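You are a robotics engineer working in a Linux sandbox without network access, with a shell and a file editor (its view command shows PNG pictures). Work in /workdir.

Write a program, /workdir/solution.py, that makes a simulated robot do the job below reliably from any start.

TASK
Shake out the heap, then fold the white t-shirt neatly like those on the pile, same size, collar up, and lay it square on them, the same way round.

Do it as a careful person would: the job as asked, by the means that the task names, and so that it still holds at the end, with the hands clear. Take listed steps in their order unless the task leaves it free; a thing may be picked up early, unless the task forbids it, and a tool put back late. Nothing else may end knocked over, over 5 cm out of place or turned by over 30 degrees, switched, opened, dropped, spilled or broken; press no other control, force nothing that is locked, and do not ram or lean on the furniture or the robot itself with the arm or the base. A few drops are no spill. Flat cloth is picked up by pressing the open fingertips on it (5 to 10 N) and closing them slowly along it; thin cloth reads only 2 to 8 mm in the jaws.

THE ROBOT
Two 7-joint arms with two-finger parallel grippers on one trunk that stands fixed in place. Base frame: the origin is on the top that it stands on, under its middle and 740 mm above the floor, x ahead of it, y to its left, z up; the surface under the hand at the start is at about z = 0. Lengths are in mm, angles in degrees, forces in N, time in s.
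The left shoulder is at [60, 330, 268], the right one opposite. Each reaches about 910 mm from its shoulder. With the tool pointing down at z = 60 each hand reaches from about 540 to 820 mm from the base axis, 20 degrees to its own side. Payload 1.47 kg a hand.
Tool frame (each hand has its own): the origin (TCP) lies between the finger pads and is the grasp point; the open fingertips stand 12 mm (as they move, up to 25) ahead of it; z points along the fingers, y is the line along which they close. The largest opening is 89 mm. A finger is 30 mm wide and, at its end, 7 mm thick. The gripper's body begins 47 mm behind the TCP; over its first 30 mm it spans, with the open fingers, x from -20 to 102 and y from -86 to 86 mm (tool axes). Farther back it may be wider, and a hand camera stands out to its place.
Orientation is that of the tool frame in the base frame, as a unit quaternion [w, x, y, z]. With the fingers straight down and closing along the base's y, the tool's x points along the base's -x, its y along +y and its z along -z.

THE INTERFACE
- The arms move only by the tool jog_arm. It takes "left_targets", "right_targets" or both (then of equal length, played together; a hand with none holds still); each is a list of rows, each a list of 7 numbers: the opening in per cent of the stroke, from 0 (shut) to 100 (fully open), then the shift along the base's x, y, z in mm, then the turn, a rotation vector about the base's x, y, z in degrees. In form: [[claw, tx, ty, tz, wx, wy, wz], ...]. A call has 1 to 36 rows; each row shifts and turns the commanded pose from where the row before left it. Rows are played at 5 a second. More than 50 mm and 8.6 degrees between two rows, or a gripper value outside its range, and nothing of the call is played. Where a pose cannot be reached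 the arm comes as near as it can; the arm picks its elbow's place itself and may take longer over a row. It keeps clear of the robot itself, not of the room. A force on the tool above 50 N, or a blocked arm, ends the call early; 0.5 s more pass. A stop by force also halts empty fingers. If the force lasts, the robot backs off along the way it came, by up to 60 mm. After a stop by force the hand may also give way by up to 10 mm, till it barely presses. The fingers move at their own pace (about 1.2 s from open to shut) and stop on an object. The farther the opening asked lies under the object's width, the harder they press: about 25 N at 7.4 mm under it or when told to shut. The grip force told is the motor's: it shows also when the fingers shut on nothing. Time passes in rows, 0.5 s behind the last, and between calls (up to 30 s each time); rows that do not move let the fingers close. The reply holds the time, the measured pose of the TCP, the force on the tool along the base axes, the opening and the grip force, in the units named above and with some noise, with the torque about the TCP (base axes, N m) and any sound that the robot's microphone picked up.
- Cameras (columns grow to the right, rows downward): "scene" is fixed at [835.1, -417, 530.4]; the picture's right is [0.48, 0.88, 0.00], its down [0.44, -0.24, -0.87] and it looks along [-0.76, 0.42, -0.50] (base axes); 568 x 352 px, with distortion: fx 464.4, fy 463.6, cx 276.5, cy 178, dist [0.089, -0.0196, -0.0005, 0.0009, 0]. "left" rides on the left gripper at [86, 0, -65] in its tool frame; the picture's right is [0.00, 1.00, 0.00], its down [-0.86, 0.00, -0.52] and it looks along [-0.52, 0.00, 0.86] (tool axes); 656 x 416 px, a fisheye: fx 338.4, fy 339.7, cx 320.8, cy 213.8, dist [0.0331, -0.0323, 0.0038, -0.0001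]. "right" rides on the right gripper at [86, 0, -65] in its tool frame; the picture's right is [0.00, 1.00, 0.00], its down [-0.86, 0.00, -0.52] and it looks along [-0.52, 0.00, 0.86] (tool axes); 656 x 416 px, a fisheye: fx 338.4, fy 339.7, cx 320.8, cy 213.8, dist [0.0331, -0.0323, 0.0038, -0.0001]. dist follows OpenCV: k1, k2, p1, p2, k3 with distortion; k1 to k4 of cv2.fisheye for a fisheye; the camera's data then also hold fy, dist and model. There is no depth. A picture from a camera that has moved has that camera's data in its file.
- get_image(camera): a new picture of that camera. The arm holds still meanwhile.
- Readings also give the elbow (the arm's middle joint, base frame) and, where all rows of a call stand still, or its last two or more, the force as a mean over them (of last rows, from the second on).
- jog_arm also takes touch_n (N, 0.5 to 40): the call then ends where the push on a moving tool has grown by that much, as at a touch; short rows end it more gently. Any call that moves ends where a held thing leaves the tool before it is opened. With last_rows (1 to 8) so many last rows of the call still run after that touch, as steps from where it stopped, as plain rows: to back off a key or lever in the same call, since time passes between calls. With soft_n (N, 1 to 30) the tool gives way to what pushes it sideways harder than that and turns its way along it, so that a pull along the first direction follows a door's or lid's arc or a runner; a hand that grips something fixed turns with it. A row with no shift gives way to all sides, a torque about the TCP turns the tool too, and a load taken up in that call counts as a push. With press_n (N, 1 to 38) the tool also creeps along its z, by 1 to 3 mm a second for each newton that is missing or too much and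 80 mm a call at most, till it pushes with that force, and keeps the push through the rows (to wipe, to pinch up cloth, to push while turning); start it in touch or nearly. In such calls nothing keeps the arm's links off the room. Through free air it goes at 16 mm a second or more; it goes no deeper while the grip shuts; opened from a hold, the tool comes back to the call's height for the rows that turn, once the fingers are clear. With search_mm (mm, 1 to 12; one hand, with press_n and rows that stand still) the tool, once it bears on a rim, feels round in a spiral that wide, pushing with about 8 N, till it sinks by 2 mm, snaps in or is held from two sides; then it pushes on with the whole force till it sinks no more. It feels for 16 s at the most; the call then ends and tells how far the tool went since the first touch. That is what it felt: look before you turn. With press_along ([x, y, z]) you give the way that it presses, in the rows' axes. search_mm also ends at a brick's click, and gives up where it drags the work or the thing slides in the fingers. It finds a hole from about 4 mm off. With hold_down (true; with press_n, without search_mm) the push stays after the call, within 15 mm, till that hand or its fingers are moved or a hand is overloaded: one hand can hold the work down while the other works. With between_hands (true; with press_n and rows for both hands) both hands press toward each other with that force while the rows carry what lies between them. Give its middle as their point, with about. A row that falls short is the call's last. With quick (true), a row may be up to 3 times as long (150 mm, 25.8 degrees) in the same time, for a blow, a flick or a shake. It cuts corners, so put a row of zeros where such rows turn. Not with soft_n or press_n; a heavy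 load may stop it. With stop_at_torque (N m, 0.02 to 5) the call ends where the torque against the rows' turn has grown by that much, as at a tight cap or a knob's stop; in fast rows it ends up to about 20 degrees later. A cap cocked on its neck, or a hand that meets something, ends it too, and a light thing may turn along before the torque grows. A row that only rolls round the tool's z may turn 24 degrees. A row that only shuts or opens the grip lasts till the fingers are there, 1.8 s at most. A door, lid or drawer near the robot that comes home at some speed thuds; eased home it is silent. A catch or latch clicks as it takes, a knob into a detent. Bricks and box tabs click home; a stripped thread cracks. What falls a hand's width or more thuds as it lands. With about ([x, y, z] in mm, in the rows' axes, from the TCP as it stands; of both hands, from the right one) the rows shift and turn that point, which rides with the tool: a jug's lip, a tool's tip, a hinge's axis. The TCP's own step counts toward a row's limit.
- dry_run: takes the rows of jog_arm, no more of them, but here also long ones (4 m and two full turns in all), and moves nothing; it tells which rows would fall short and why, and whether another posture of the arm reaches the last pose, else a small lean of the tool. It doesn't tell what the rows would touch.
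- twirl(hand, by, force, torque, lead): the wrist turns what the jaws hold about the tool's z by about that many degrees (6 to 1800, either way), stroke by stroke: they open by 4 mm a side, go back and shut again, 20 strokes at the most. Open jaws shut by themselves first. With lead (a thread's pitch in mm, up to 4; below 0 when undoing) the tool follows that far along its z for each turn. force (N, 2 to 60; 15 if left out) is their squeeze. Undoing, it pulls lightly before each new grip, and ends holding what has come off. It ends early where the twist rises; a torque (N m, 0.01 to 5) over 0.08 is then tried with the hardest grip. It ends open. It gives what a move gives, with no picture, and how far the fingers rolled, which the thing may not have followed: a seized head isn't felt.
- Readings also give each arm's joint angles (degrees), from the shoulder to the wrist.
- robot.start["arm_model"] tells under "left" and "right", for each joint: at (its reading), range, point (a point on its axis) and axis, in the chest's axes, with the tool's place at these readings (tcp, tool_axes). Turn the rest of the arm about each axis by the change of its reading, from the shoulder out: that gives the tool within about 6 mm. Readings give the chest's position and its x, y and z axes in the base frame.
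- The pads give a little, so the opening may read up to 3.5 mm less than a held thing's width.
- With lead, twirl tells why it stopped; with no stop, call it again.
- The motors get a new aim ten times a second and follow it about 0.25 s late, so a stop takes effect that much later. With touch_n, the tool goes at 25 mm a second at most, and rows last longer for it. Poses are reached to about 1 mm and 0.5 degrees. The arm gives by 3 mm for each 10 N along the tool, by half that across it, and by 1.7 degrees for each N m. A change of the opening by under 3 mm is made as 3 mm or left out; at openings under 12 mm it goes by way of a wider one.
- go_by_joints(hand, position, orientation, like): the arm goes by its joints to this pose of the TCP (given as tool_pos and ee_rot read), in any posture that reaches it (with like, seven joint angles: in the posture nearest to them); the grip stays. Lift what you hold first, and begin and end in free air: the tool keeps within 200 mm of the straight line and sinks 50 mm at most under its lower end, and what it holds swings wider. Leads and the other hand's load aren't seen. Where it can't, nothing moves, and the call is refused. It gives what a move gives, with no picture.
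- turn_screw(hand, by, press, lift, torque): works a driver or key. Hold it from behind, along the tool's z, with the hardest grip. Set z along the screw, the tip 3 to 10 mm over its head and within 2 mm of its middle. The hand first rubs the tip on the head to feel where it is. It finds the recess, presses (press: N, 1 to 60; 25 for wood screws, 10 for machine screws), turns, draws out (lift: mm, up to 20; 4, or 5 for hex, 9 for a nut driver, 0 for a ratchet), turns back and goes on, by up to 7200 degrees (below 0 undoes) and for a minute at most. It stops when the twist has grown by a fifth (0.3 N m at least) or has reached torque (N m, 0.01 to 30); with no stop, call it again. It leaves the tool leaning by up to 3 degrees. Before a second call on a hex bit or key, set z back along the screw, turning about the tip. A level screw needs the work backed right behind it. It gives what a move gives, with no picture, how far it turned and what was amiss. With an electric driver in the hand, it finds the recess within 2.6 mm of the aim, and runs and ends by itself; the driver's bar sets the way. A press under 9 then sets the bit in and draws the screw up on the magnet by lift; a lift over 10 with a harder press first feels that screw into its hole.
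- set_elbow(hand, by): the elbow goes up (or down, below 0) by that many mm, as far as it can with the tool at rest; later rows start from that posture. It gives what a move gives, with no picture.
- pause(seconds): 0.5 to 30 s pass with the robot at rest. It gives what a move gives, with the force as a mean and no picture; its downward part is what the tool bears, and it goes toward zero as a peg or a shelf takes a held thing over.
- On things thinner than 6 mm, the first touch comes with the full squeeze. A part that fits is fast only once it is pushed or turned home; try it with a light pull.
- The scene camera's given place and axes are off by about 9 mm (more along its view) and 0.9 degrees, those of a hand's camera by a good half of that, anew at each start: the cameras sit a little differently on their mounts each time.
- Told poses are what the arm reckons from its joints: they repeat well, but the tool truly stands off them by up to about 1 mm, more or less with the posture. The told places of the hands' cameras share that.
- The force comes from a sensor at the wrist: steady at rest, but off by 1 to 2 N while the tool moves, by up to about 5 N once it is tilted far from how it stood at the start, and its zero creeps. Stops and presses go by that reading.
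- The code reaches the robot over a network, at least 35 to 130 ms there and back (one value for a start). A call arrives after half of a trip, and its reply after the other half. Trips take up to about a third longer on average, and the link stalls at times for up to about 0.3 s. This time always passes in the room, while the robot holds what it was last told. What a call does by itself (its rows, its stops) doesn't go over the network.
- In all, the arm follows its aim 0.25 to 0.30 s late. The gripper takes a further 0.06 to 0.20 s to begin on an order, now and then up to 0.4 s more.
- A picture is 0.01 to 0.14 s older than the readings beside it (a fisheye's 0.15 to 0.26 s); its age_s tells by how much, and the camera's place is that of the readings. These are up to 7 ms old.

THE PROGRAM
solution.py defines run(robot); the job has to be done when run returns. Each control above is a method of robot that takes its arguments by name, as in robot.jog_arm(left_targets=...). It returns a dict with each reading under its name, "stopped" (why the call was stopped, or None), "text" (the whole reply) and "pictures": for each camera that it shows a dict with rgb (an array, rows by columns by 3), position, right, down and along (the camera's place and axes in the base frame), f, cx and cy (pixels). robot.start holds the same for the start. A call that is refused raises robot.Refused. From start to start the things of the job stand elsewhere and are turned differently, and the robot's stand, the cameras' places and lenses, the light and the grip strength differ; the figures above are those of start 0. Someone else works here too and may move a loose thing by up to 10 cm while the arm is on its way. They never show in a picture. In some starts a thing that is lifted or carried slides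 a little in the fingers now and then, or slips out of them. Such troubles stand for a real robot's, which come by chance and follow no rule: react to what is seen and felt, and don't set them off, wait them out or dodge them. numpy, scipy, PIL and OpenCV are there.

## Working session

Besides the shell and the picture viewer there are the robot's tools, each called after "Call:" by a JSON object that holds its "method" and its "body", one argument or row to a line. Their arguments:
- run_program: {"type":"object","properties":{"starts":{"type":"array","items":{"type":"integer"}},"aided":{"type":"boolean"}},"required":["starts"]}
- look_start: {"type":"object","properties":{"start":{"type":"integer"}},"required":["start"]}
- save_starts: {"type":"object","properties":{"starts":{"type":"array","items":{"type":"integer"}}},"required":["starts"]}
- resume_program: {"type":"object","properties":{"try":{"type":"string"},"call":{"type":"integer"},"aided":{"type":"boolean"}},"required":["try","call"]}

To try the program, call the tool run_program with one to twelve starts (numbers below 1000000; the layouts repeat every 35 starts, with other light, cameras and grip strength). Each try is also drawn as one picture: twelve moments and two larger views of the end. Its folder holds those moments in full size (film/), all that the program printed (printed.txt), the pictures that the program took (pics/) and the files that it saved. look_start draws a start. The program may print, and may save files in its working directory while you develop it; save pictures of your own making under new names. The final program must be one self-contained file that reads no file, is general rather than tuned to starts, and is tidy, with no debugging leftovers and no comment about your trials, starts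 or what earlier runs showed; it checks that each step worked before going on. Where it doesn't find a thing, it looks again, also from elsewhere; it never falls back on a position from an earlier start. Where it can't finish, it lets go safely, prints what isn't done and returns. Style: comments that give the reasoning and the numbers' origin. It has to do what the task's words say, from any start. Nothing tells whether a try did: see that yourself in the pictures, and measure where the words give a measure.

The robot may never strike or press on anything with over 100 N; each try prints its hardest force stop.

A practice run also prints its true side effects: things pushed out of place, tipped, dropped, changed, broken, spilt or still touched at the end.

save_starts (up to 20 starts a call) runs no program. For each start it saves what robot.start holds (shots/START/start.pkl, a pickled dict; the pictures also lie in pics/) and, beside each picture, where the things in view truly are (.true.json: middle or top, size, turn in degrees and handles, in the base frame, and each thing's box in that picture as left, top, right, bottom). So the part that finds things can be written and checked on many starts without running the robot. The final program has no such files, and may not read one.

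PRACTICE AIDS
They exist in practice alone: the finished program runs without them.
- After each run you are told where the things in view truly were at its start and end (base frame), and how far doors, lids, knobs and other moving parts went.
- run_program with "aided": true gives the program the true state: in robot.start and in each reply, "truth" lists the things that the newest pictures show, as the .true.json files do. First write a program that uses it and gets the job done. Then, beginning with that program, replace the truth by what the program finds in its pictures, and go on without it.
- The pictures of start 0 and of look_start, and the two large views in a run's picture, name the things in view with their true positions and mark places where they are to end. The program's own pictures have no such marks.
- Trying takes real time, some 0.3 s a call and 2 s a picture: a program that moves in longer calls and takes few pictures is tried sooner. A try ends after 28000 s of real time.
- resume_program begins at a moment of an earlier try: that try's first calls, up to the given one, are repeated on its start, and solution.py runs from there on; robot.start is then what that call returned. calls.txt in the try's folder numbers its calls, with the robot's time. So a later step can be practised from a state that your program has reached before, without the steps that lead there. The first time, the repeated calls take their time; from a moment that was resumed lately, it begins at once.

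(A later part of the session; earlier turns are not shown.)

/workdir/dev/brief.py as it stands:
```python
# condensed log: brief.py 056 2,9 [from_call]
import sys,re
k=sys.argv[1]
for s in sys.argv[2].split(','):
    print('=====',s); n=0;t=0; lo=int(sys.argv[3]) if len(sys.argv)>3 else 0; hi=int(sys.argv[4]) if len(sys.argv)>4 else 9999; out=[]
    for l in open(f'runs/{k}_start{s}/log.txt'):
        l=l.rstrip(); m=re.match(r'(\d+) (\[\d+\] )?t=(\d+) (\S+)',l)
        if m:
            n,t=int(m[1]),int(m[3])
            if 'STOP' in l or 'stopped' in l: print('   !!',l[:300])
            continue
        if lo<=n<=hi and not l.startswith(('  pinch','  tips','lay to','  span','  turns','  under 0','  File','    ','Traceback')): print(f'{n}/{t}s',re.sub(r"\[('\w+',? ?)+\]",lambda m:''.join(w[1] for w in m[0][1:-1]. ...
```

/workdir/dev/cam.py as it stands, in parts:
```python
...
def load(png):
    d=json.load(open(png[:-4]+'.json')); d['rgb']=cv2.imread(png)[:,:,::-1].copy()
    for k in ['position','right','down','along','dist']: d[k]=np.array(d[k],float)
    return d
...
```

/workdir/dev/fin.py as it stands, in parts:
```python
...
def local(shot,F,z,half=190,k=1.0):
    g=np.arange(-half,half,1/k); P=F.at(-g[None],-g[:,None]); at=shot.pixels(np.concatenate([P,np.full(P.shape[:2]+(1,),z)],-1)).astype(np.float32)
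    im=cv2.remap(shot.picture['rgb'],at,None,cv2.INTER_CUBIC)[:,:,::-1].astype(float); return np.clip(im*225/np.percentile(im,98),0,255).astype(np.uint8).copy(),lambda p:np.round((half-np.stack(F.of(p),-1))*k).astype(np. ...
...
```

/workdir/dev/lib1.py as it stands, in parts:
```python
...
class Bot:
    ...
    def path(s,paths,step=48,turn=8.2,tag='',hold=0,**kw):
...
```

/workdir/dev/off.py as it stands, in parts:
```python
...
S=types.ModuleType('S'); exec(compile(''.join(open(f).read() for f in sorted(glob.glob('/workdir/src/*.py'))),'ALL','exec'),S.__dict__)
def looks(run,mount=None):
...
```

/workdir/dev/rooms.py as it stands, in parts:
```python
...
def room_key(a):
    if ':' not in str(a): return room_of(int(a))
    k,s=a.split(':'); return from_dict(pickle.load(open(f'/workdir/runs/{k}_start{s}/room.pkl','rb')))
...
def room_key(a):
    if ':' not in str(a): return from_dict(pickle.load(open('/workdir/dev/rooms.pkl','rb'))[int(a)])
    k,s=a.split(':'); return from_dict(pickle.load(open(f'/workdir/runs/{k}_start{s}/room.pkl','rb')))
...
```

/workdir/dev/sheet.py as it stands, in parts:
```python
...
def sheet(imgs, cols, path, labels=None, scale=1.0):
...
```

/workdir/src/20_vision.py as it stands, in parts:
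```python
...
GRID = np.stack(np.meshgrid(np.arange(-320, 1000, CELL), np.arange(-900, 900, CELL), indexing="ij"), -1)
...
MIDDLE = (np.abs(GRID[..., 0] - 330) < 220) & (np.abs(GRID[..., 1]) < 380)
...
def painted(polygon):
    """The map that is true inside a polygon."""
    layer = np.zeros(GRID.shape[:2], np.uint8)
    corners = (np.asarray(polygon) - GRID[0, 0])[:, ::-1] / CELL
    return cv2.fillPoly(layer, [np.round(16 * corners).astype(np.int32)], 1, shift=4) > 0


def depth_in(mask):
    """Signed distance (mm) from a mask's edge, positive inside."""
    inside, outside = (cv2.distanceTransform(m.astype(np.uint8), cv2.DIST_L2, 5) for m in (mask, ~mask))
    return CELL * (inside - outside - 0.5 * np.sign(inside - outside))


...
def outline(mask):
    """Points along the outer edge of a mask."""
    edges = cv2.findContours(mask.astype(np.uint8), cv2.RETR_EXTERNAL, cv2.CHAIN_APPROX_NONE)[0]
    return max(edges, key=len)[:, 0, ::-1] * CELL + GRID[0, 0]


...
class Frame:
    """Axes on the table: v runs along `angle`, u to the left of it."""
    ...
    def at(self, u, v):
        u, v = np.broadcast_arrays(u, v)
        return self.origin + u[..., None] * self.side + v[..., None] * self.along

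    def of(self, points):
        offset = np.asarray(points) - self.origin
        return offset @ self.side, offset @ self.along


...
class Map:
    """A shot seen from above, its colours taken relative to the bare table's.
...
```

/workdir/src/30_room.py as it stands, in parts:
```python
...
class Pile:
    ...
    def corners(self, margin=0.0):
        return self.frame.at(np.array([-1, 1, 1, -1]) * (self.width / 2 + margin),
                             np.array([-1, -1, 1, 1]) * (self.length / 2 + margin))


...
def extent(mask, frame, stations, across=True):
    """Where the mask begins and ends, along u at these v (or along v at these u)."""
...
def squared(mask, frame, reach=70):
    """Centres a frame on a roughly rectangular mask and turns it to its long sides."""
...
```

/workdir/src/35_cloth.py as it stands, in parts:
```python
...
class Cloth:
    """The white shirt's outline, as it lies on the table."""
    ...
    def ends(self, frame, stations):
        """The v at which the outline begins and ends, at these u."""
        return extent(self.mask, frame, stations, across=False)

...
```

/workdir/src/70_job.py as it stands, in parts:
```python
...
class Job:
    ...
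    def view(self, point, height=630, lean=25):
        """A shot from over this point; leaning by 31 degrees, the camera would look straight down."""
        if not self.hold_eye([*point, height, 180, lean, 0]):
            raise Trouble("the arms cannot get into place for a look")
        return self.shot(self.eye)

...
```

```bash
cd /workdir; export OMP_NUM_THREADS=1 OPENBLAS_NUM_THREADS=1; grep -H "ease" runs/06[45]_*/log.txt | sed 's/runs.//; s/.log.txt//' ; python3 dev/brief.py 065 92,45,37,68,38,44,98 | grep -v "state\|calib" | cut -c1-200
```

```text
064_start41:  ease -17.43 best -9.06
064_start42:  ease 2.61 best 12.79
064_start49:  ease 4.82 best 13.03
064_start51:  ease -7.19 best 13.69
064_start54:  ease -10.12 best 0.02
064_start57:  ease -inf best -2.07
064_start57:  ease -54.26 best -2.07
064_start58:  ease -27.06 best -16.93
064_start63:  ease -26.49 best -8.56
064_start63:  ease -28.72 best -14.86
064_start65:  ease -50.18 best -21.66
064_start66:  ease 0.98 best 12.19
064_start66:  ease 2.11 best 12.19
064_start71:  ease 1.74 best 14.51
065_start37:  ease 1.56 best 11.59
065_start38:  ease -5.36 best 4.74
065_start44:  ease -8.48 best 1.55
065_start45:  ease -23.4 best 11.5
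065_start68:  ease -28.9 best -18.87
065_start76:  ease -45.98 best -12.56
065_start92:  ease -5.5 best -4.42
065_start98:  ease -24.78 best -12.83
===== 92
17/28s surveyed [344,-321] 183.67 203.0 222.0 err [3,2] 0.67 walls [(-180, 220), (180, 232)]
89/193s    flat? 17.18 27.39 -144.59
89/193s hem [250,78] 356.11 face_up None ink 0 direct True 5
107/262s    flat? 4.28 5.59 12.76
107/262s hem [369,-149] 90.19 face_up True ink 307 direct True 5
124/310s    flat? 5.29 6.84 17.29
124/310s   ease -5.5 best -4.42
125/310s flap 1 [212,385,168,15] 100.5
138/336s one flap: stray 7.0 neck 5.45 other side [170,174]
138/336s flap -1 [236,361,166,23] 99.14
150/362s one flap: stray 5.0 neck 2.41 other side [169,180]
150/362s flap -1 [215,384,159,30] 99.9
163/393s strip [195,191,193,191,193,191,189,189,189] neck -9.53 len 489.64
175/418s strip [199,202,199,199,198,193,189,188,187] neck -11.53 len 485.66
188/445s   folded [359,224] 93.23 199.0 237.0 ends [124,129] out 10.51 fill 0.93 ink 0  widths [198,195,196,199,199,200,199,198,195]
201/478s   folded [355,158] 274.05 204.0 231.0 ends [120,122] out 10.82 fill 0.9 ink 299 [6,-29] widths [191,191,192,198,204,207,207,214,206]
203/481s stack 7.93 7.93
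217/516s   folded [334,-328] 182.69 203.0 219.0 ends [114,113] out 15.0 fill 0.89 ink 406 [9,-26] widths [196,197,197,199,203,209,210,209,204]
217/516s   off [7,-5,15,-13] turn -1.39 [6,9]
===== 45
17/27s surveyed [405,-409] -154.68 200.0 223.0 err [2,4] -0.68 walls [(-180, 174), (180, 184)]
56/109s    flat? 18.41 27.34 -152.28
56/109s hem [464,124] 166.81 face_up None ink 0 direct True 19
70/171s TROUBLE solution.py", line 1703, in lay
70/171s <run_path>.Trouble: a move ended early (out of reach)
70/171s 
78/187s    flat? 4.03 10.6 4.73
78/187s hem [327,-200] 77.2 face_up True ink 337 direct True 19
96/223s    flat? 3.96 4.96 11.33
96/223s   ease -23.4 best 11.5
97/223s flap 1 [209,336,173,15] 99.0
110/251s one flap: stray 4.0 neck 15.96 other side [173,170]
110/251s flap -1 [242,360,170,21] 95.01
123/278s strip [183,188,188,189,185,182,182,183,189] neck 1.11 len 485.54
137/305s strip [186,184,187,189,187,187,183,186,186] neck 3.99 len 486.68
151/336s   folded [352,-111] -101.87 190.0 243.0 ends [127,123] out 5.02 fill 0.93 ink 0  widths [189,189,188,191,193,193,189,187,182]
165/370s   folded [358,-43] 84.51 202.0 230.0 ends [113,121] out 6.25 fill 0.91 ink 348 [-13,-24] widths [184,185,192,196,202,202,207,208,206]
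167/373s stack None -23.4
182/411s   folded [377,23] 204.22 203.0 224.0 ends [111,114] out 10.16 fill 0.89 ink 314 [-15,-22] widths [194,196,195,199,203,205,210,213,210]
184/414s stack -6.82 -6.82
201/449s   folded [402,-412] -152.44 201.0 216.0 ends [108,104] out 12.46 fill 0.88 ink 353 [-14,-20] widths [193,191,186,196,201,207,206,211,206]
201/449s   off [2,0,3,-9] turn 0.78 [1,2]
===== 37
17/25s surveyed [392,-466] 185.79 202.0 224.0 err [4,0] -1.21 walls [(-180, 172), (180, 182)]
153/321s    flat? 16.24 29.63 -130.91
153/321s hem [490,135] 173.59 face_up None ink 0 direct True 24
171/394s    flat? 13.33 15.64 8.69
171/394s hem [311,-222] 80.47 face_up None ink 0 direct True 24
188/434s    flat? 8.43 9.68 9.28
188/434s   ease 1.56 best 11.59
189/434s flap 1 [209,365,168,20] 100.0
202/460s one flap: stray 8.0 neck -3.19 other side [160,166]
202/460s flap -1 [215,381,152,14] 100.8
215/487s strip [211,210,211,211,209,205,203,203,204] neck -5.33 len 484.58
227/510s strip [210,209,209,211,209,209,205,205,203] neck -5.98 len 479.59
241/539s   folded [377,156] 91.37 212.0 239.0 ends [122,141] out 20.84 fill 0.92 ink 0  widths [209,213,210,211,213,213,213,207,209]
255/570s   folded [374,177] 269.02 215.0 239.0 ends [128,119] out 8.15 fill 0.91 ink 370 [11,-41] widths [206,205,207,211,215,217,223,225,220]
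257/573s stack 5.66 5.66
273/611s   folded [395,-471] 183.7 217.0 220.0 ends [131,103] out 20.69 fill 0.89 ink 435 [9,-32] widths [210,214,214,218,219,220,217,221,222]
273/611s   off [11,8,11,0] turn -3.45 [6,-5]
===== 68
17/27s surveyed [481,-556] -167.57 203.0 225.0 err [4,-5] -0.57 walls [(-180, 124), (180, 134)]
49/98s    flat? 16.32 27.2 -139.82
49/98s hem [480,-22] 201.19 face_up None ink 102 direct True 24
66/162s    flat? 5.01 6.46 8.3
66/162s hem [244,-233] 63.68 face_up True ink 405 direct True 24
88/215s    flat? 4.83 5.86 14.77
88/215s   ease -28.9 best -18.87
89/215s flap 1 [203,335,168,19] 100.5
102/245s one flap: stray 7.0 neck 2.11 other side [163,169]
102/245s flap -1 [203,335,157,13] 99.97
117/273s strip [200,198,197,196,196,195,192,193,191] neck -9.53 len 485.48
134/307s   folded [430,106] 59.34 211.0 235.0 ends [125,141] out 23.87 fill 0.89 ink 0  widths [199,203,206,208,211,212,212,212,205]
150/340s   folded [481,184] 241.84 215.0 236.0 ends [127,125] out 10.09 fill 0.89 ink 394 [5,-38] widths [196,198,205,210,216,217,224,227,227]
152/343s stack -23.28 -23.28
169/382s   folded [486,-563] -163.58 199.0 223.0 ends [121,107] out 24.1 fill 0.85 ink 424 [-2,-36] widths [197,197,199,200,200,210,199,218,225]
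169/382s   off [14,0,0,3] turn 2.15 [14,-6]
===== 38
17/28s surveyed [453,-454] 168.36 202.0 224.0 err [1,0] -0.64 walls [(-180, 120), (180, 130)]
89/189s    flat? 16.24 26.63 -122.82
89/189s hem [503,30] 160.42 face_up None ink 0 direct True 24
108/262s    flat? 6.03 8.24 14.99
108/262s   ease -5.36 best 4.74
109/262s flap 1 [219,360,164,23] 100.0
123/296s one flap: stray 7.0 neck -2.05 other side [165,175]
123/296s flap -1 [219,335,162,19] 100.51
136/321s strip [201,205,210,210,212,214,214,213,218] neck 1.31 len 487.19
148/345s strip [198,207,213,214,216,217,215,218,219] neck 2.84 len 484.22
164/380s   folded [417,130] 71.27 216.0 233.0 ends [128,112] out 13.98 fill 0.91 ink 0  widths [218,217,217,217,211,212,219,214,193]
180/413s   folded [445,217] 249.25 221.0 238.0 ends [108,120] out 11.44 fill 0.9 ink 342 [-2,-25] widths [214,208,207,215,221,224,227,224,206]
182/416s stack -0.72 -0.72
199/458s   folded [457,-461] 166.9 227.0 202.0 ends [110,118] out 18.1 fill 0.91 ink 380 [-1,-16] widths [212,220,223,229,230,230,227,222,212]
199/458s   off [16,7,-7,-8] turn -2.39 [5,-4]
===== 44
17/28s surveyed [450,-484] 169.38 203.0 225.0 err [3,-3] -0.62 walls [(-180, 123), (180, 134)]
90/186s    flat? 15.53 33.12 -108.36
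90/186s hem [507,44] 164.46 face_up None ink 0 direct True 24
109/257s    flat? 7.66 19.5 12.07
109/257s   ease -8.48 best 1.55
110/257s flap 1 [235,345,167,20] 100.5
125/292s one flap: stray 9.0 neck -3.48 other side [171,172]
125/292s flap -1 [191,335,167,22] 101.37
138/318s strip [215,219,220,218,219,217,211,209,218] neck 0.14 len 485.13
153/349s   folded [425,-105] -60.78 224.0 236.0 ends [135,127] out 19.23 fill 0.93 ink 0  widths [221,226,225,225,225,223,221,212,220]
169/383s   folded [478,-184] 119.01 236.0 237.0 ends [118,126] out 12.0 fill 0.9 ink 302 [-5,-38] widths [218,219,228,234,238,239,239,232,232]
171/386s stack -0.06 -0.06
184/411s   folded [472,-180] 116.89 235.0 230.0 ends [112,124] out 12.86 fill 0.89 ink 318 [-6,-32] widths [221,219,227,233,236,238,238,228,230]
186/415s stack 0.92 0.92
202/454s   folded [453,-484] 174.39 233.0 203.0 ends [114,119] out 18.02 fill 0.87 ink 378 [-5,-34] widths [216,222,227,230,238,236,233,230,208]
202/454s   off [17,15,-1,-2] turn 3.6 [-1,-6]
===== 98
19/28s surveyed [344,420] -51.94 200.0 224.0 err [1,-3] 0.06 walls [(-45, 520), (180, 280)]
55/132s    flat? 17.06 27.36 -121.42
55/132s hem [140,54] 341.86 face_up None ink 0 direct True 9
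76/202s    flat? 13.87 21.35 -10.91
76/202s hem [587,170] 199.26 face_up None ink 398 direct True 9
96/244s    flat? 9.28 11.4 8.67
96/244s hem [585,176] 199.7 face_up True ink 396 direct True 9
111/277s    flat? 9.28 16.98 7.31
111/277s hem [597,181] 199.89 face_up True ink 398 direct True 9
130/318s    flat? 6.56 10.72 13.63
130/318s   ease -24.78 best -12.83
131/318s flap 1 [190,385,161,25] 99.0
146/350s one flap: stray 7.0 neck 10.1 other side [165,169]
146/350s flap -1 [193,384,160,19] 96.48
162/375s strip [197,200,198,196,193,189,186,187,188] neck 0.95 len 487.87
178/405s   folded [466,141] 60.64 200.0 245.0 ends [121,128] out 13.96 fill 0.92 ink 0  widths [194,197,199,199,200,200,201,203,199]
194/443s   folded [436,93] 239.31 195.0 239.0 ends [136,115] out 19.42 fill 0.85 ink 373 [-6,-39] widths [180,179,183,191,195,201,206,208,207]
196/446s stack None -34.08
211/486s   folded [240,67] 312.66 207.0 230.0 ends [134,117] out 20.38 fill 0.88 ink 405 [-11,-37] widths [195,200,204,206,207,208,210,211,213]
213/489s stack -2.03 -2.03
227/524s   folded [323,434] -48.04 204.0 223.0 ends [122,119] out 14.07 fill 0.9 ink 123 [-8,-49] widths [185,197,199,203,203,207,207,209,204]
227/524s   off [-9,7,-11,14] turn 2.02 [-9,-18]
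```

```bash
cd /workdir; export OMP_NUM_THREADS=1 OPENBLAS_NUM_THREADS=1; python3 dev/fin.py 065:92,45,37,68,38,44,98 064:42,49,51,54,58,63,66,71,41; cat runs/065_start92/printed.txt; python3 -c "
import pickle
L=pickle.load(open('runs/065_start92/looks.pkl','rb')); 
for k,v in L[-1]['truth'].items(): print(k,v)"
```

```text
065:92 size 204x221 edges(L,R,collar,fold) [-4, -8, -6, -17] max [4, -6, 4, -14] turn 1 fill 0.90 neck [1, 116] top 76.0
065:45 size 204x218 edges(L,R,collar,fold) [-6, -4, -15, -11] max [-2, 0, 0, -5] turn -3 fill 0.90 neck [-27, 108] top 83.0
065:37 size 223x223 edges(L,R,collar,fold) [8, 0, -18, -3] max [10, 8, 7, 1] turn 5 fill 0.91 neck [5, 100] top 77.0
065:68 size 214x233 edges(L,R,collar,fold) [10, -10, -9, -2] max [16, -2, 1, 5] turn -2 fill 0.88 neck [23, 95] top 80.0
065:38 size 231x204 edges(L,R,collar,fold) [12, 4, -27, -13] max [14, 4, -9, -6] turn 2 fill 0.90 neck [-7, 103] top 81.0
065:44 size 238x206 edges(L,R,collar,fold) [14, 8, -26, -12] max [18, 14, -2, -1] turn -6 fill 0.89 neck [-18, 97] top 82.0
065:98 size 209x226 edges(L,R,collar,fold) [-14, 8, -32, 14] max [-12, 12, -15, 21] turn -2 fill 0.91 neck [-57, 35] top 103.0
064:42 size 228x218 edges(L,R,collar,fold) [14, 0, -28, 3] max [18, 8, -6, 6] turn 5 fill 0.87 neck [7, 105] top 87.0
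064:49 size 215x215 edges(L,R,collar,fold) [2, -2, -28, -1] max [6, 2, -13, 2] turn 1 fill 0.89 neck [-16, 95] top 75.0
064:51 size 202x226 edges(L,R,collar,fold) [-8, -4, -10, -8] max [-4, 0, 7, -1] turn 4 fill 0.89 neck [-7, 112] top 81.0
064:54 size 213x226 edges(L,R,collar,fold) [8, -10, -22, 4] max [8, -8, -8, 5] turn 1 fill 0.92 neck [22, 98] top 84.0
064:58 size 225x226 edges(L,R,collar,fold) [2, 8, -1, -17] max [4, 16, 9, -15] turn -1 fill 0.90 neck [-8, 114] top 80.0
064:63 size 220x225 edges(L,R,collar,fold) [-2, 8, -21, 2] max [0, 14, -4, 3] turn 2 fill 0.89 neck [12, 98] top 79.0
064:66 size 186x206 edges(L,R,collar,fold) [-24, -4, -27, -11] max [-12, 8, -17, -8] turn -5 fill 0.89 neck [-12, 92] top 88.0
064:71 size 218x210 edges(L,R,collar,fold) [2, 1, -4, -30] max [10, 2, 10, -29] turn 0 fill 0.89 neck [-8, 118] top 95.0
064:41 size 188x188 edges(L,R,collar,fold) [-11, -16, -15, -41] max [12, -10, -2, -32] turn -1 fill 0.72 neck [-14, 111] top 84.0
The shirt lies folded on the pile.
white {'name': 'white t-shirt', 'centre': [339.0, -330.0, 54.0], 'corners': [[447.0, -427.0, 56.0], [443.0, -236.0, 66.0], [220.0, -236.0, 50.0], [227.0, -436.0, 40.0]], 'top_z': 76.0, 'own_corners': [[216.0, -385.0, 44.0], [214.0, -263.0, 47.0], [331.0, -356.0, 59.0], [314.0, -386.0, 56.0]], 'lies_open': 0.26, 'neck': [225.0, -330.0, 49.0]}
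grey {'name': 'folded grey t-shirt', 'centre': [341.0, -323.0, 31.0], 'size': [215.0, 244.0, 21.0], 'yaw': 93.0, 'tilt': 0, 'foot_top_z': [21.0, 41.0]}
black {'name': 'folded black t-shirt', 'centre': [341.0, -317.0, 10.0], 'size': [215.0, 244.0, 21.0], 'yaw': 91.0, 'tilt': 0, 'foot_top_z': [-2.0, 22.0]}
washing basket {'name': 'washing basket', 'centre': [57.0, -574.0, 45.0], 'size': [300.0, 210.0, 90.0], 'yaw': 0.0, 'tilt': 0, 'foot_top_z': [0.0, 90.0]}
```

View /workdir/out/a.png

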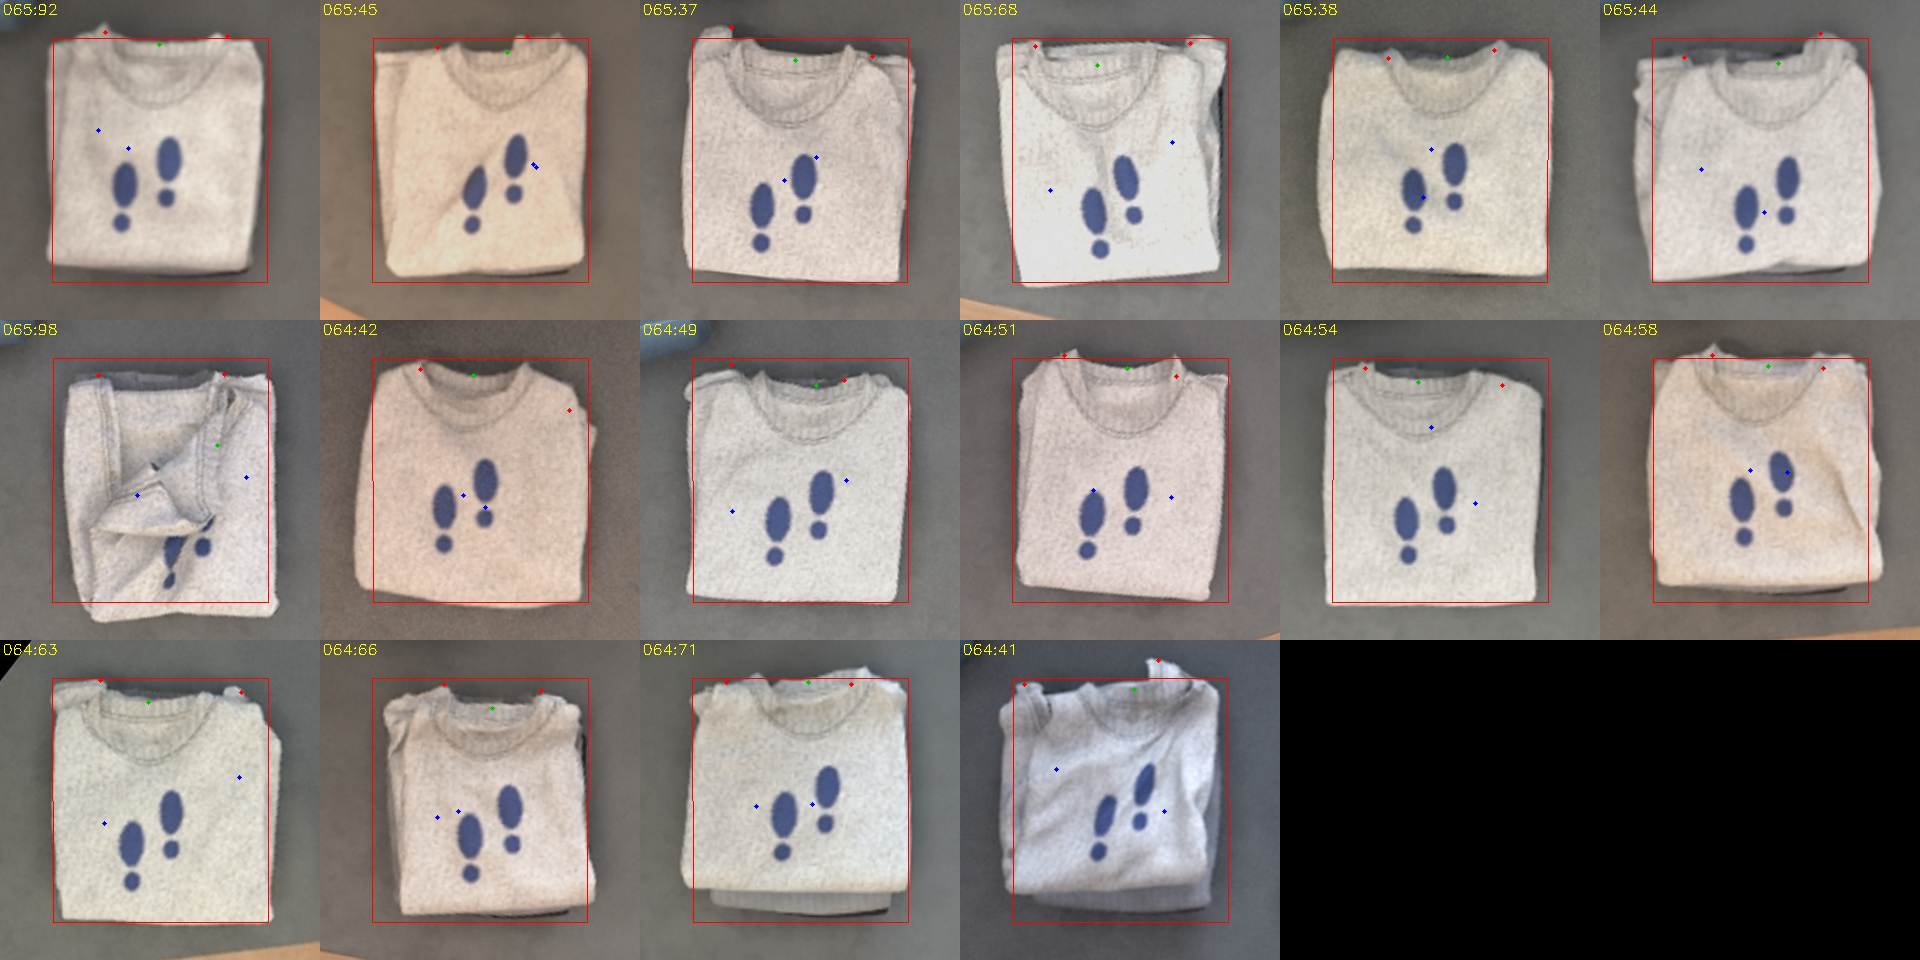

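```bash
cd /workdir; export OMP_NUM_THREADS=1 OPENBLAS_NUM_THREADS=1; cat > dev/t26.py <<'E'
import pickle,glob,numpy as np,re
for run in sorted(glob.glob('runs/06[45]_*')):
    L=pickle.load(open(run+'/looks.pkl','rb')); byn={l['n']:l for l in L}; n=0; out=[]
    for line in open(run+'/log.txt'):
        m=re.match(r'(\d+) ',line)
        if m: n=int(m[1])
        m=re.match(r'  folded \[(.*?)\] (\S+) (\S+) (\S+) ends.* ink (\d+)',line)
        if m and int(m[5])>100 and n in byn:
            W=byn[n]['truth']['white']; a=np.radians(float(m[2])); d=np.array([np.cos(a),np.sin(a)]); s=np.array([-d[1],d[0]])
            C=np.array(W['corners'])[:,:2]; v=np.sort(C@d); u=np.sort(C@s); f=v[:2].mean()
            out.append(f"z{W['top_z']:.0f} vis {float(m[3]):.0f}x{float(m[4]):.0f} corners {u[2:].mean()-u[:2].mean():.0f}x{v[2:].mean()-f:.0f} neck {np.array(W['neck'][:2])@d-f:.0f} hem {np.round(np.array(W['own_corners'])[:2,:2]@d-f).astype(int).tolist()}")
    if out: print(run[5:],' | '.join(out))
E
python3 dev/t26.py
```

```text
064_start41 z46 vis 210x219 corners 200x190 neck 209 hem [178, 180] | z40 vis 204x214 corners 197x189 neck 205 hem [179, 173] | z86 vis 192x201 corners 194x192 neck 207 hem [200, 215] | z84 vis 199x200 corners 193x198 neck 207 hem [199, 225] | z84 vis 203x196 corners 196x196 neck 197 hem [191, 229]
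064_start42 z38 vis 219x240 corners 210x199 neck 225 hem [202, 200] | z87 vis 226x213 corners 214x195 neck 216 hem [217, 190]
064_start49 z40 vis 209x219 corners 203x195 neck 210 hem [197, 210] | z75 vis 206x210 corners 202x218 neck 208 hem [228, 213]
064_start51 z45 vis 194x231 corners 190x212 neck 221 hem [224, 221] | z81 vis 196x225 corners 188x220 neck 219 hem [230, 212]
064_start54 z35 vis 214x229 corners 210x211 neck 217 hem [225, 223] | z84 vis 212x225 corners 204x218 neck 219 hem [231, 218]
064_start58 z36 vis 210x237 corners 214x208 neck 223 hem [218, 219] | z80 vis 223x223 corners 212x217 neck 212 hem [225, 208]
064_start63 z37 vis 196x234 corners 191x212 neck 225 hem [219, 198] | z38 vis 197x235 corners 181x214 neck 225 hem [217, 186] | z36 vis 197x235 corners 182x212 neck 226 hem [215, 186] | z76 vis 230x194 corners 186x176 neck 167 hem [180, 149] | z38 vis 215x234 corners 199x217 neck 213 hem [238, 215] | z79 vis 219x220 corners 199x227 neck 212 hem [233, 225]
064_start66 z37 vis 180x228 corners 169x222 neck 222 hem [219, 212] | z40 vis 181x223 corners 169x217 neck 213 hem [213, 195] | z93 vis 192x197 corners 167x195 neck 177 hem [186, 29] | z93 vis 194x202 corners 163x200 neck 205 hem [182, 21] | z40 vis 186x211 corners 181x195 neck 206 hem [174, 174] | z79 vis 181x203 corners 197x190 neck 205 hem [223, 207] | z83 vis 180x203 corners 176x218 neck 193 hem [234, 214] | z88 vis 181x200 corners 187x208 neck 198 hem [225, 212]
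064_start71 z42 vis 210x218 corners 202x201 neck 208 hem [163, 195] | z95 vis 211x200 corners 208x193 neck 202 hem [185, 216] | z87 vis 212x208 corners 205x205 neck 206 hem [214, 216] | z95 vis 217x206 corners 203x200 neck 205 hem [202, 204]
065_start37 z34 vis 215x239 corners 199x232 neck 210 hem [239, 232] | z77 vis 217x220 corners 206x231 neck 213 hem [242, 221]
065_start38 z32 vis 221x238 corners 207x212 neck 224 hem [214, 226] | z81 vis 227x202 corners 203x213 neck 213 hem [209, 221]
065_start44 z35 vis 236x237 corners 222x225 neck 209 hem [226, 237] | z36 vis 235x230 corners 225x216 neck 211 hem [219, 230] | z82 vis 233x203 corners 217x211 neck 203 hem [217, 231]
065_start45 z36 vis 202x230 corners 188x214 neck 219 hem [218, 226] | z40 vis 203x224 corners 198x206 neck 213 hem [223, 220] | z83 vis 201x216 corners 190x214 neck 211 hem [218, 226]
065_start68 z33 vis 215x236 corners 202x229 neck 216 hem [238, 236] | z80 vis 199x223 corners 208x229 neck 213 hem [236, 230]
065_start92 z34 vis 204x231 corners 187x226 neck 218 hem [233, 232] | z76 vis 203x219 corners 196x221 neck 220 hem [231, 228]
065_start98 z34 vis 195x239 corners 185x229 neck 212 hem [249, 228] | z35 vis 207x230 corners 197x226 neck 206 hem [240, 224] | z103 vis 204x223 corners 191x230 neck 160 hem [236, 230]
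```

```bash
cd /workdir; export OMP_NUM_THREADS=1 OPENBLAS_NUM_THREADS=1; cat > dev/t27.py <<'E'
import sys; sys.path.insert(0,'/workdir/dev')
from off import *; from fin import local,marks
ims=[]
for s in (92,37,68):
    L=looks(f'/workdir/runs/065_start{s}')
    for l,z in ((L[-2],40),(L[-1],56)):
        G=l['truth']['grey']; F=S.Frame(G['centre'][:2],G['yaw']+90)
        im,to=local(l['shot'],F,z,150,2.0)
        cv2.polylines(im,[to(F.at(np.array([-1,1,1,-1])*107.5,np.array([-1,-1,1,1])*122))],True,(0,0,255),1); ims.append(im)
sheet([ims[k] for k in (0,2,4,1,3,5)],3,'/workdir/out/a.png')
E
python3 dev/t27.py
```

```text
(no output)
```

View /workdir/out/a.png

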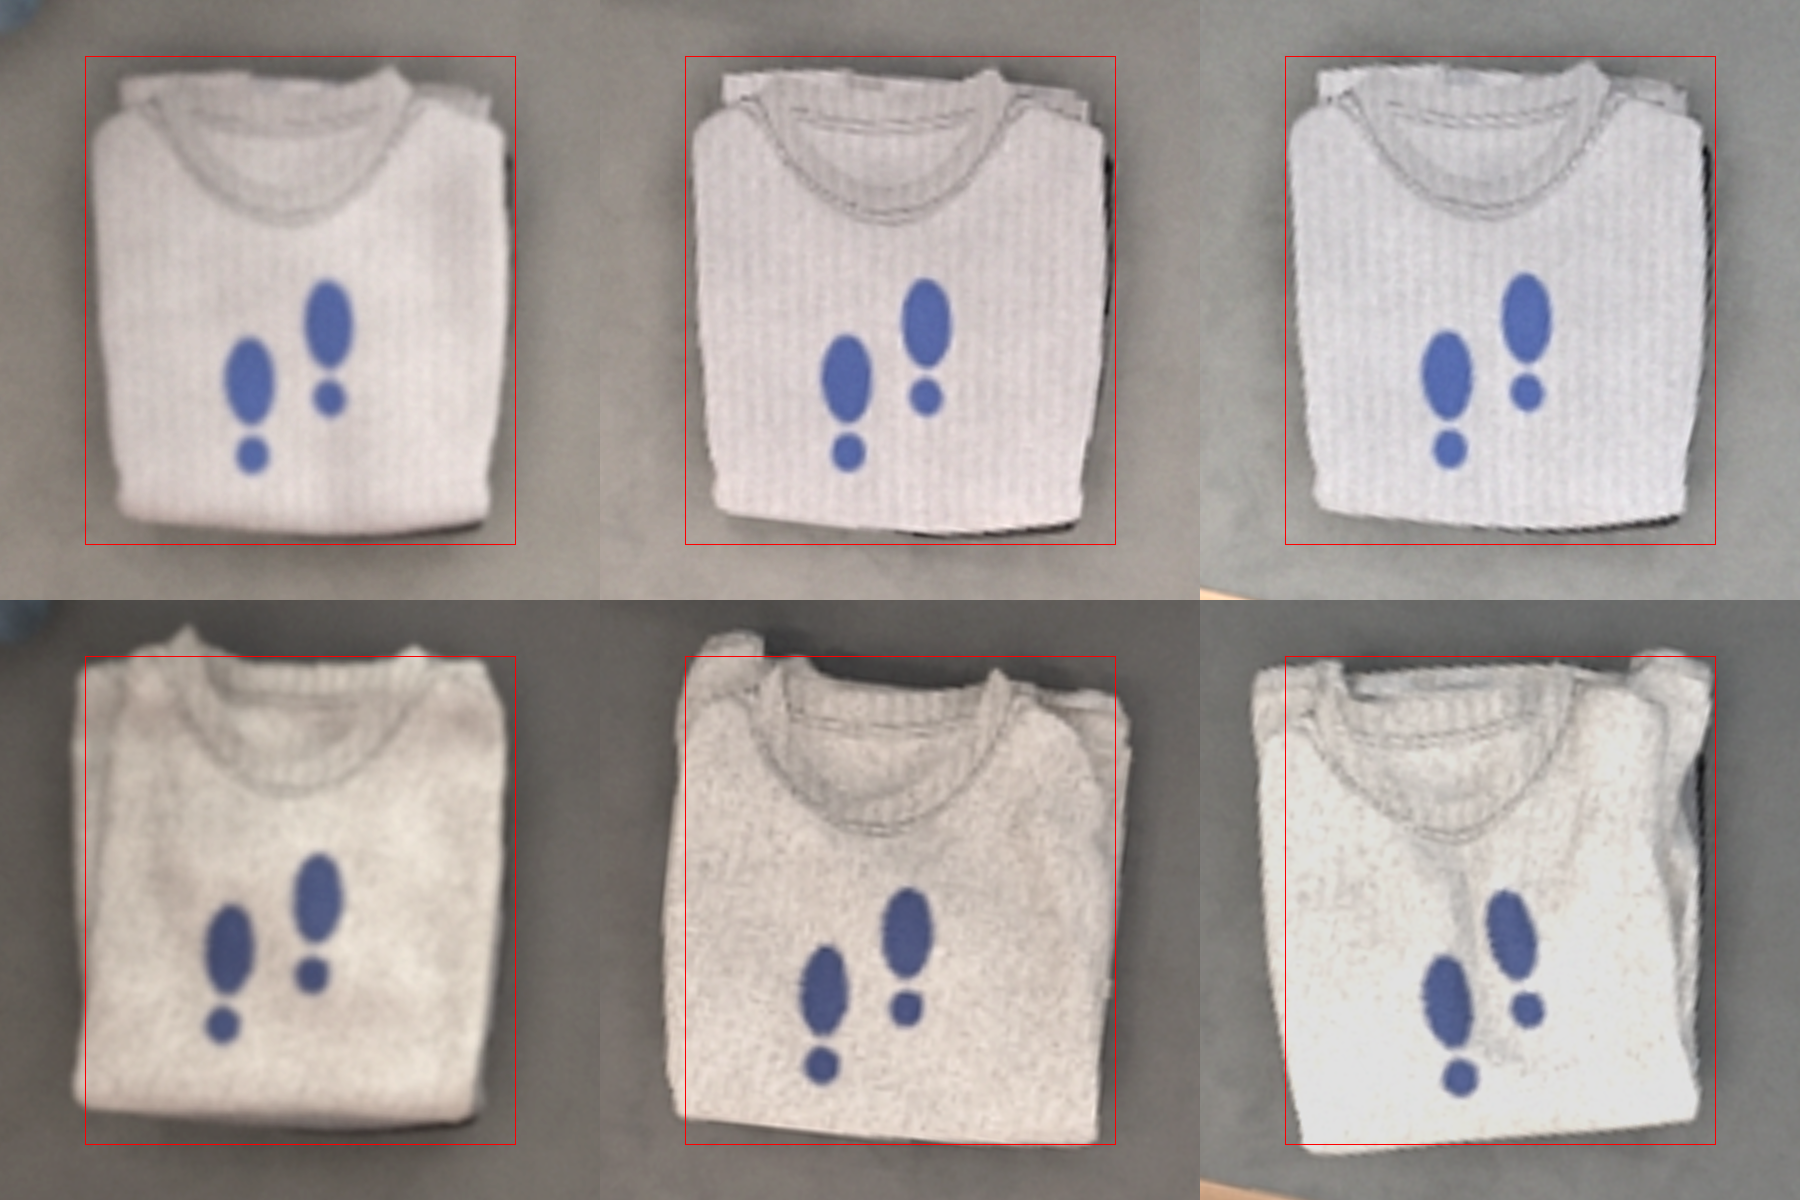

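```bash
cd /workdir; export OMP_NUM_THREADS=1 OPENBLAS_NUM_THREADS=1; cat > dev/t28.py <<'E'
import sys; sys.path.insert(0,'/workdir/dev')
from off import *; from rooms import *; import re
S.say=lambda *a:0
out=[]
for key in '065:92 065:45 065:37 065:68 065:38 065:44 065:98 064:42 064:49 064:51 064:54 064:58 064:63 064:66 064:71 064:41'.split():
    k,s=key.split(':'); run=f'/workdir/runs/{k}_start{s}'; L={l['n']:l for l in looks(run)}; R=room_key(key); n=0; prev=''
    for line in open(run+'/log.txt'):
        m=re.match(r'(\d+) ',line)
        if m: n=int(m[1])
        m=re.match(r'  folded \[(.*?)\] (\S+) (\S+) (\S+) ends.* ink (\d+)',line)
        if m and int(m[5])>100 and n in L:
            l=L[n]; on=l['truth']['white']['top_z']>60
            c=S.Cloth(S.Map(l['shot'],54 if on else 16,R.table),R,on)
            out.append(dict(key=key,n=n,on=on,angle=float(m[2]),mask=np.packbits(c.mask),light=c.view.light.astype(np.float16),blue=np.packbits(c.view.blue),ink=c.ink,top=l['truth']['white']['top_z'],pile=R.pile,place=l['shot'].place))
    l=[l for l in L.values() if l['cam']!='scene'][-2]; v=S.Map(l['shot'],40,R.table); print(key,'pile ink',(v.blue&S.painted(R.pile.corners())).sum(),R.pile.light)
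for o in out: p=o['pile']; o['pile']=(p.frame.origin,p.frame.angle,p.width,p.length,p.light)
pickle.dump(out,open('/workdir/out/packets.pkl','wb'))
E
time python3 dev/t28.py
cat > dev/t29.py <<'E'
import sys; sys.path.insert(0,'/workdir/dev')
from off import *
S.say=lambda *a:0
un=lambda b:np.unpackbits(b)[:S.MIDDLE.size].reshape(S.MIDDLE.shape)>0
for o in pickle.load(open('/workdir/out/packets.pkl','rb')):
    m=un(o['mask']); e=S.outline(m); F,w,l=S.squared(m,S.Frame(S.GRID[m].mean(0),o['angle'])); u,v=F.of(e)
    a,b=S.extent(m,F,np.linspace(-1,1,41)*(w/2-12),False); c,d=S.extent(m,F,np.linspace(-1,1,41)*(l/2-12))
    E=np.array([np.nanpercentile(x,67) for x in (d,-c,b,-a)]); M=np.array([u.max(),-u.min(),v.max(),-v.min()])
    U,V=F.of(S.GRID); inner=(S.depth_in(m)>14)&(V<l/2-80)&(S.depth_in(un(o['blue']))<-10); L=o['light'].astype(np.float32)
    g=lambda s:S.ndi.gaussian_filter(L*inner,s)/np.maximum(S.ndi.gaussian_filter(inner*1.,s),1e-3); r=(g(2)-g(10))[inner]
    print(o['key'],'PILE' if o['on'] else '    ',f"top {o['top']:.0f} med {w:.0f}x{l:.0f} p67 {E[0]+E[1]:.0f}x{E[2]+E[3]:.0f} box {M[0]+M[1]:.0f}x{M[2]+M[3]:.0f} out",(M-E).round().astype(int).tolist(),'ink',len(o['ink']),np.round(F.of(o['ink'].mean(0))).astype(int).tolist(),f'rough {r.std()*1000:.0f} {np.percentile(r,1)*1000:.0f}')
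E
python3 dev/t29.py
```

```text
065:92 pile ink 494 0.40138263215570724
065:45 pile ink 511 0.27612395046848004
065:37 pile ink 524 0.2908586436561551
065:68 pile ink 531 0.2853860563095676
065:38 pile ink 507 0.30204690200939144
065:44 pile ink 499 0.28544515153556027
065:98 pile ink 519 0.3124545839348629
064:42 pile ink 495 0.2828459593201069
064:49 pile ink 514 0.280726601767757
064:51 pile ink 511 0.30974007494557565
064:54 pile ink 515 0.286600338077192
064:58 pile ink 521 0.30760128162080846
064:63 pile ink 507 0.30241903718893903
064:66 pile ink 426 0.33157644018721477
064:71 pile ink 442 0.29628926768934427
064:41 pile ink 395 0.42685369719928756
065:92      top 34 med 204x231 p67 207x235 box 214x244 out [4, 4, 7, 1] ink 299 [6, -29] rough 24 -65
065:92 PILE top 76 med 195x219 p67 196x222 box 207x235 out [10, 1, 10, 3] ink 406 [10, -27] rough 25 -63
065:45      top 36 med 202x230 p67 204x234 box 210x239 out [3, 3, 3, 1] ink 348 [-13, -24] rough 25 -90
065:45      top 40 med 203x224 p67 206x225 box 218x233 out [9, 3, 6, 3] ink 314 [-15, -21] rough 6 -22
065:45 PILE top 83 med 201x216 p67 205x220 box 212x233 out [3, 4, 11, 3] ink 353 [-14, -20] rough 13 -54
065:37      top 34 med 215x239 p67 220x240 box 226x250 out [2, 4, 8, 3] ink 370 [11, -41] rough 26 -82
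065:37 PILE top 77 med 216x221 p67 218x226 box 227x244 out [2, 7, 17, 1] ink 435 [9, -32] rough 14 -34
065:68      top 33 med 215x236 p67 221x241 box 230x250 out [4, 4, 6, 2] ink 394 [5, -38] rough 19 -53
065:68 PILE top 80 med 199x224 p67 207x232 box 226x241 out [1, 19, 7, 2] ink 424 [-2, -36] rough 17 -67
065:38      top 32 med 221x238 p67 223x240 box 227x252 out [1, 3, 10, 3] ink 342 [-1, -24] rough 18 -42
065:38 PILE top 81 med 227x202 p67 229x212 box 231x222 out [1, 2, 8, 2] ink 380 [-1, -16] rough 17 -50
065:44      top 35 med 236x238 p67 237x240 box 243x252 out [4, 2, 11, 1] ink 302 [-5, -38] rough 23 -68
065:44      top 36 med 235x230 p67 236x232 box 245x245 out [6, 3, 11, 2] ink 318 [-6, -31] rough 18 -71
065:44 PILE top 82 med 232x201 p67 235x207 box 241x224 out [4, 2, 15, 2] ink 378 [-5, -34] rough 17 -73
065:98      top 34 med 195x239 p67 202x243 box 210x263 out [4, 4, 18, 2] ink 373 [-6, -39] rough 26 -87
065:98      top 35 med 207x231 p67 208x234 box 214x257 out [2, 5, 18, 5] ink 405 [-11, -37] rough 19 -55
065:98 PILE top 103 med 204x224 p67 207x234 box 212x243 out [2, 4, 6, 4] ink 123 [-8, -49] rough 67 -179
064:42      top 38 med 219x240 p67 221x241 box 231x251 out [1, 9, 9, 1] ink 325 [4, -27] rough 19 -51
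064:42 PILE top 87 med 224x211 p67 226x227 box 229x240 out [1, 1, 12, 1] ink 382 [7, -4] rough 13 -33
064:49      top 40 med 210x220 p67 213x220 box 221x232 out [5, 2, 11, 1] ink 383 [-2, -26] rough 19 -68
064:49 PILE top 75 med 205x205 p67 216x214 box 223x229 out [6, 1, 14, 1] ink 424 [-1, -16] rough 10 -29
064:51      top 45 med 194x231 p67 198x233 box 209x239 out [4, 8, 5, 1] ink 364 [7, -32] rough 17 -42
064:51 PILE top 81 med 195x222 p67 198x226 box 204x240 out [4, 2, 13, 2] ink 425 [8, -29] rough 12 -29
064:54      top 35 med 214x228 p67 218x232 box 224x243 out [4, 2, 10, 1] ink 334 [6, -23] rough 18 -46
064:54 PILE top 84 med 212x225 p67 212x229 box 214x240 out [1, 1, 9, 2] ink 386 [5, -19] rough 13 -36
064:58      top 36 med 210x237 p67 211x238 box 222x250 out [3, 8, 11, 1] ink 351 [5, -27] rough 27 -72
064:58 PILE top 80 med 222x221 p67 225x224 box 229x236 out [1, 3, 11, 2] ink 395 [2, -22] rough 32 -115
064:63      top 37 med 196x233 p67 198x235 box 206x246 out [4, 3, 10, 1] ink 376 [-8, -21] rough 16 -48
064:63      top 38 med 197x235 p67 197x235 box 203x247 out [2, 4, 9, 2] ink 283 [-8, -15] rough 25 -84
064:63      top 36 med 197x235 p67 198x235 box 204x246 out [2, 3, 10, 1] ink 353 [-6, -15] rough 19 -48
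064:63 PILE top 76 med 197x182 p67 203x196 box 217x216 out [11, 2, 14, 6] ink 331 [-15, 1] rough 25 -85
064:63      top 38 med 215x235 p67 215x237 box 222x249 out [4, 2, 11, 1] ink 362 [16, -34] rough 20 -66
064:63 PILE top 79 med 220x221 p67 221x224 box 227x237 out [3, 3, 11, 2] ink 402 [14, -25] rough 14 -33
064:66      top 37 med 179x228 p67 182x230 box 186x240 out [2, 3, 10, 1] ink 345 [1, -19] rough 34 -85
064:66      top 40 med 181x223 p67 182x224 box 185x236 out [1, 2, 11, 1] ink 331 [3, -17] rough 42 -116
064:66 PILE top 93 med 190x192 p67 195x198 box 205x219 out [6, 5, 11, 10] ink 429 [9, -13] rough 21 -56
064:66 PILE top 93 med 194x188 p67 196x198 box 206x219 out [5, 5, 15, 6] ink 411 [12, -6] rough 21 -57
064:66      top 40 med 186x211 p67 189x212 box 207x221 out [10, 8, 8, 1] ink 375 [5, -29] rough 38 -116
064:66 PILE top 79 med 177x197 p67 181x201 box 195x223 out [8, 6, 11, 12] ink 391 [9, -28] rough 29 -78
064:66 PILE top 83 med 177x182 p67 182x195 box 192x209 out [6, 4, 11, 3] ink 400 [7, -20] rough 28 -69
064:66 PILE top 88 med 180x148 p67 184x155 box 193x175 out [3, 6, 17, 3] ink 430 [4, 1] rough 17 -42
064:71      top 42 med 210x218 p67 211x220 box 220x234 out [4, 5, 12, 2] ink 423 [-8, -27] rough 15 -55
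064:71 PILE top 95 med 210x195 p67 212x202 box 220x222 out [4, 4, 17, 3] ink 430 [-6, -20] rough 14 -36
064:71 PILE top 87 med 211x204 p67 215x208 box 222x220 out [5, 2, 10, 2] ink 408 [-5, -23] rough 16 -64
064:71 PILE top 95 med 215x202 p67 219x210 box 224x222 out [4, 1, 11, 1] ink 416 [-6, -22] rough 13 -41
064:41      top 46 med 210x219 p67 213x220 box 222x229 out [5, 3, 8, 2] ink 385 [-13, -28] rough 52 -241
064:41      top 40 med 204x214 p67 207x215 box 217x221 out [5, 5, 5, 1] ink 353 [-13, -24] rough 62 -240
064:41 PILE top 86 med 190x200 p67 192x203 box 216x224 out [20, 4, 9, 12] ink 411 [-7, -27] rough 49 -139
064:41 PILE top 84 med 197x201 p67 203x205 box 215x232 out [12, 1, 17, 10] ink 373 [-10, -27] rough 48 -120
064:41 PILE top 84 med 202x192 p67 205x209 box 221x241 out [12, 4, 19, 13] ink 312 [-15, -27] rough 57 -136
real	0m15.561s
user	0m15.485s
sys	0m0.420s
```

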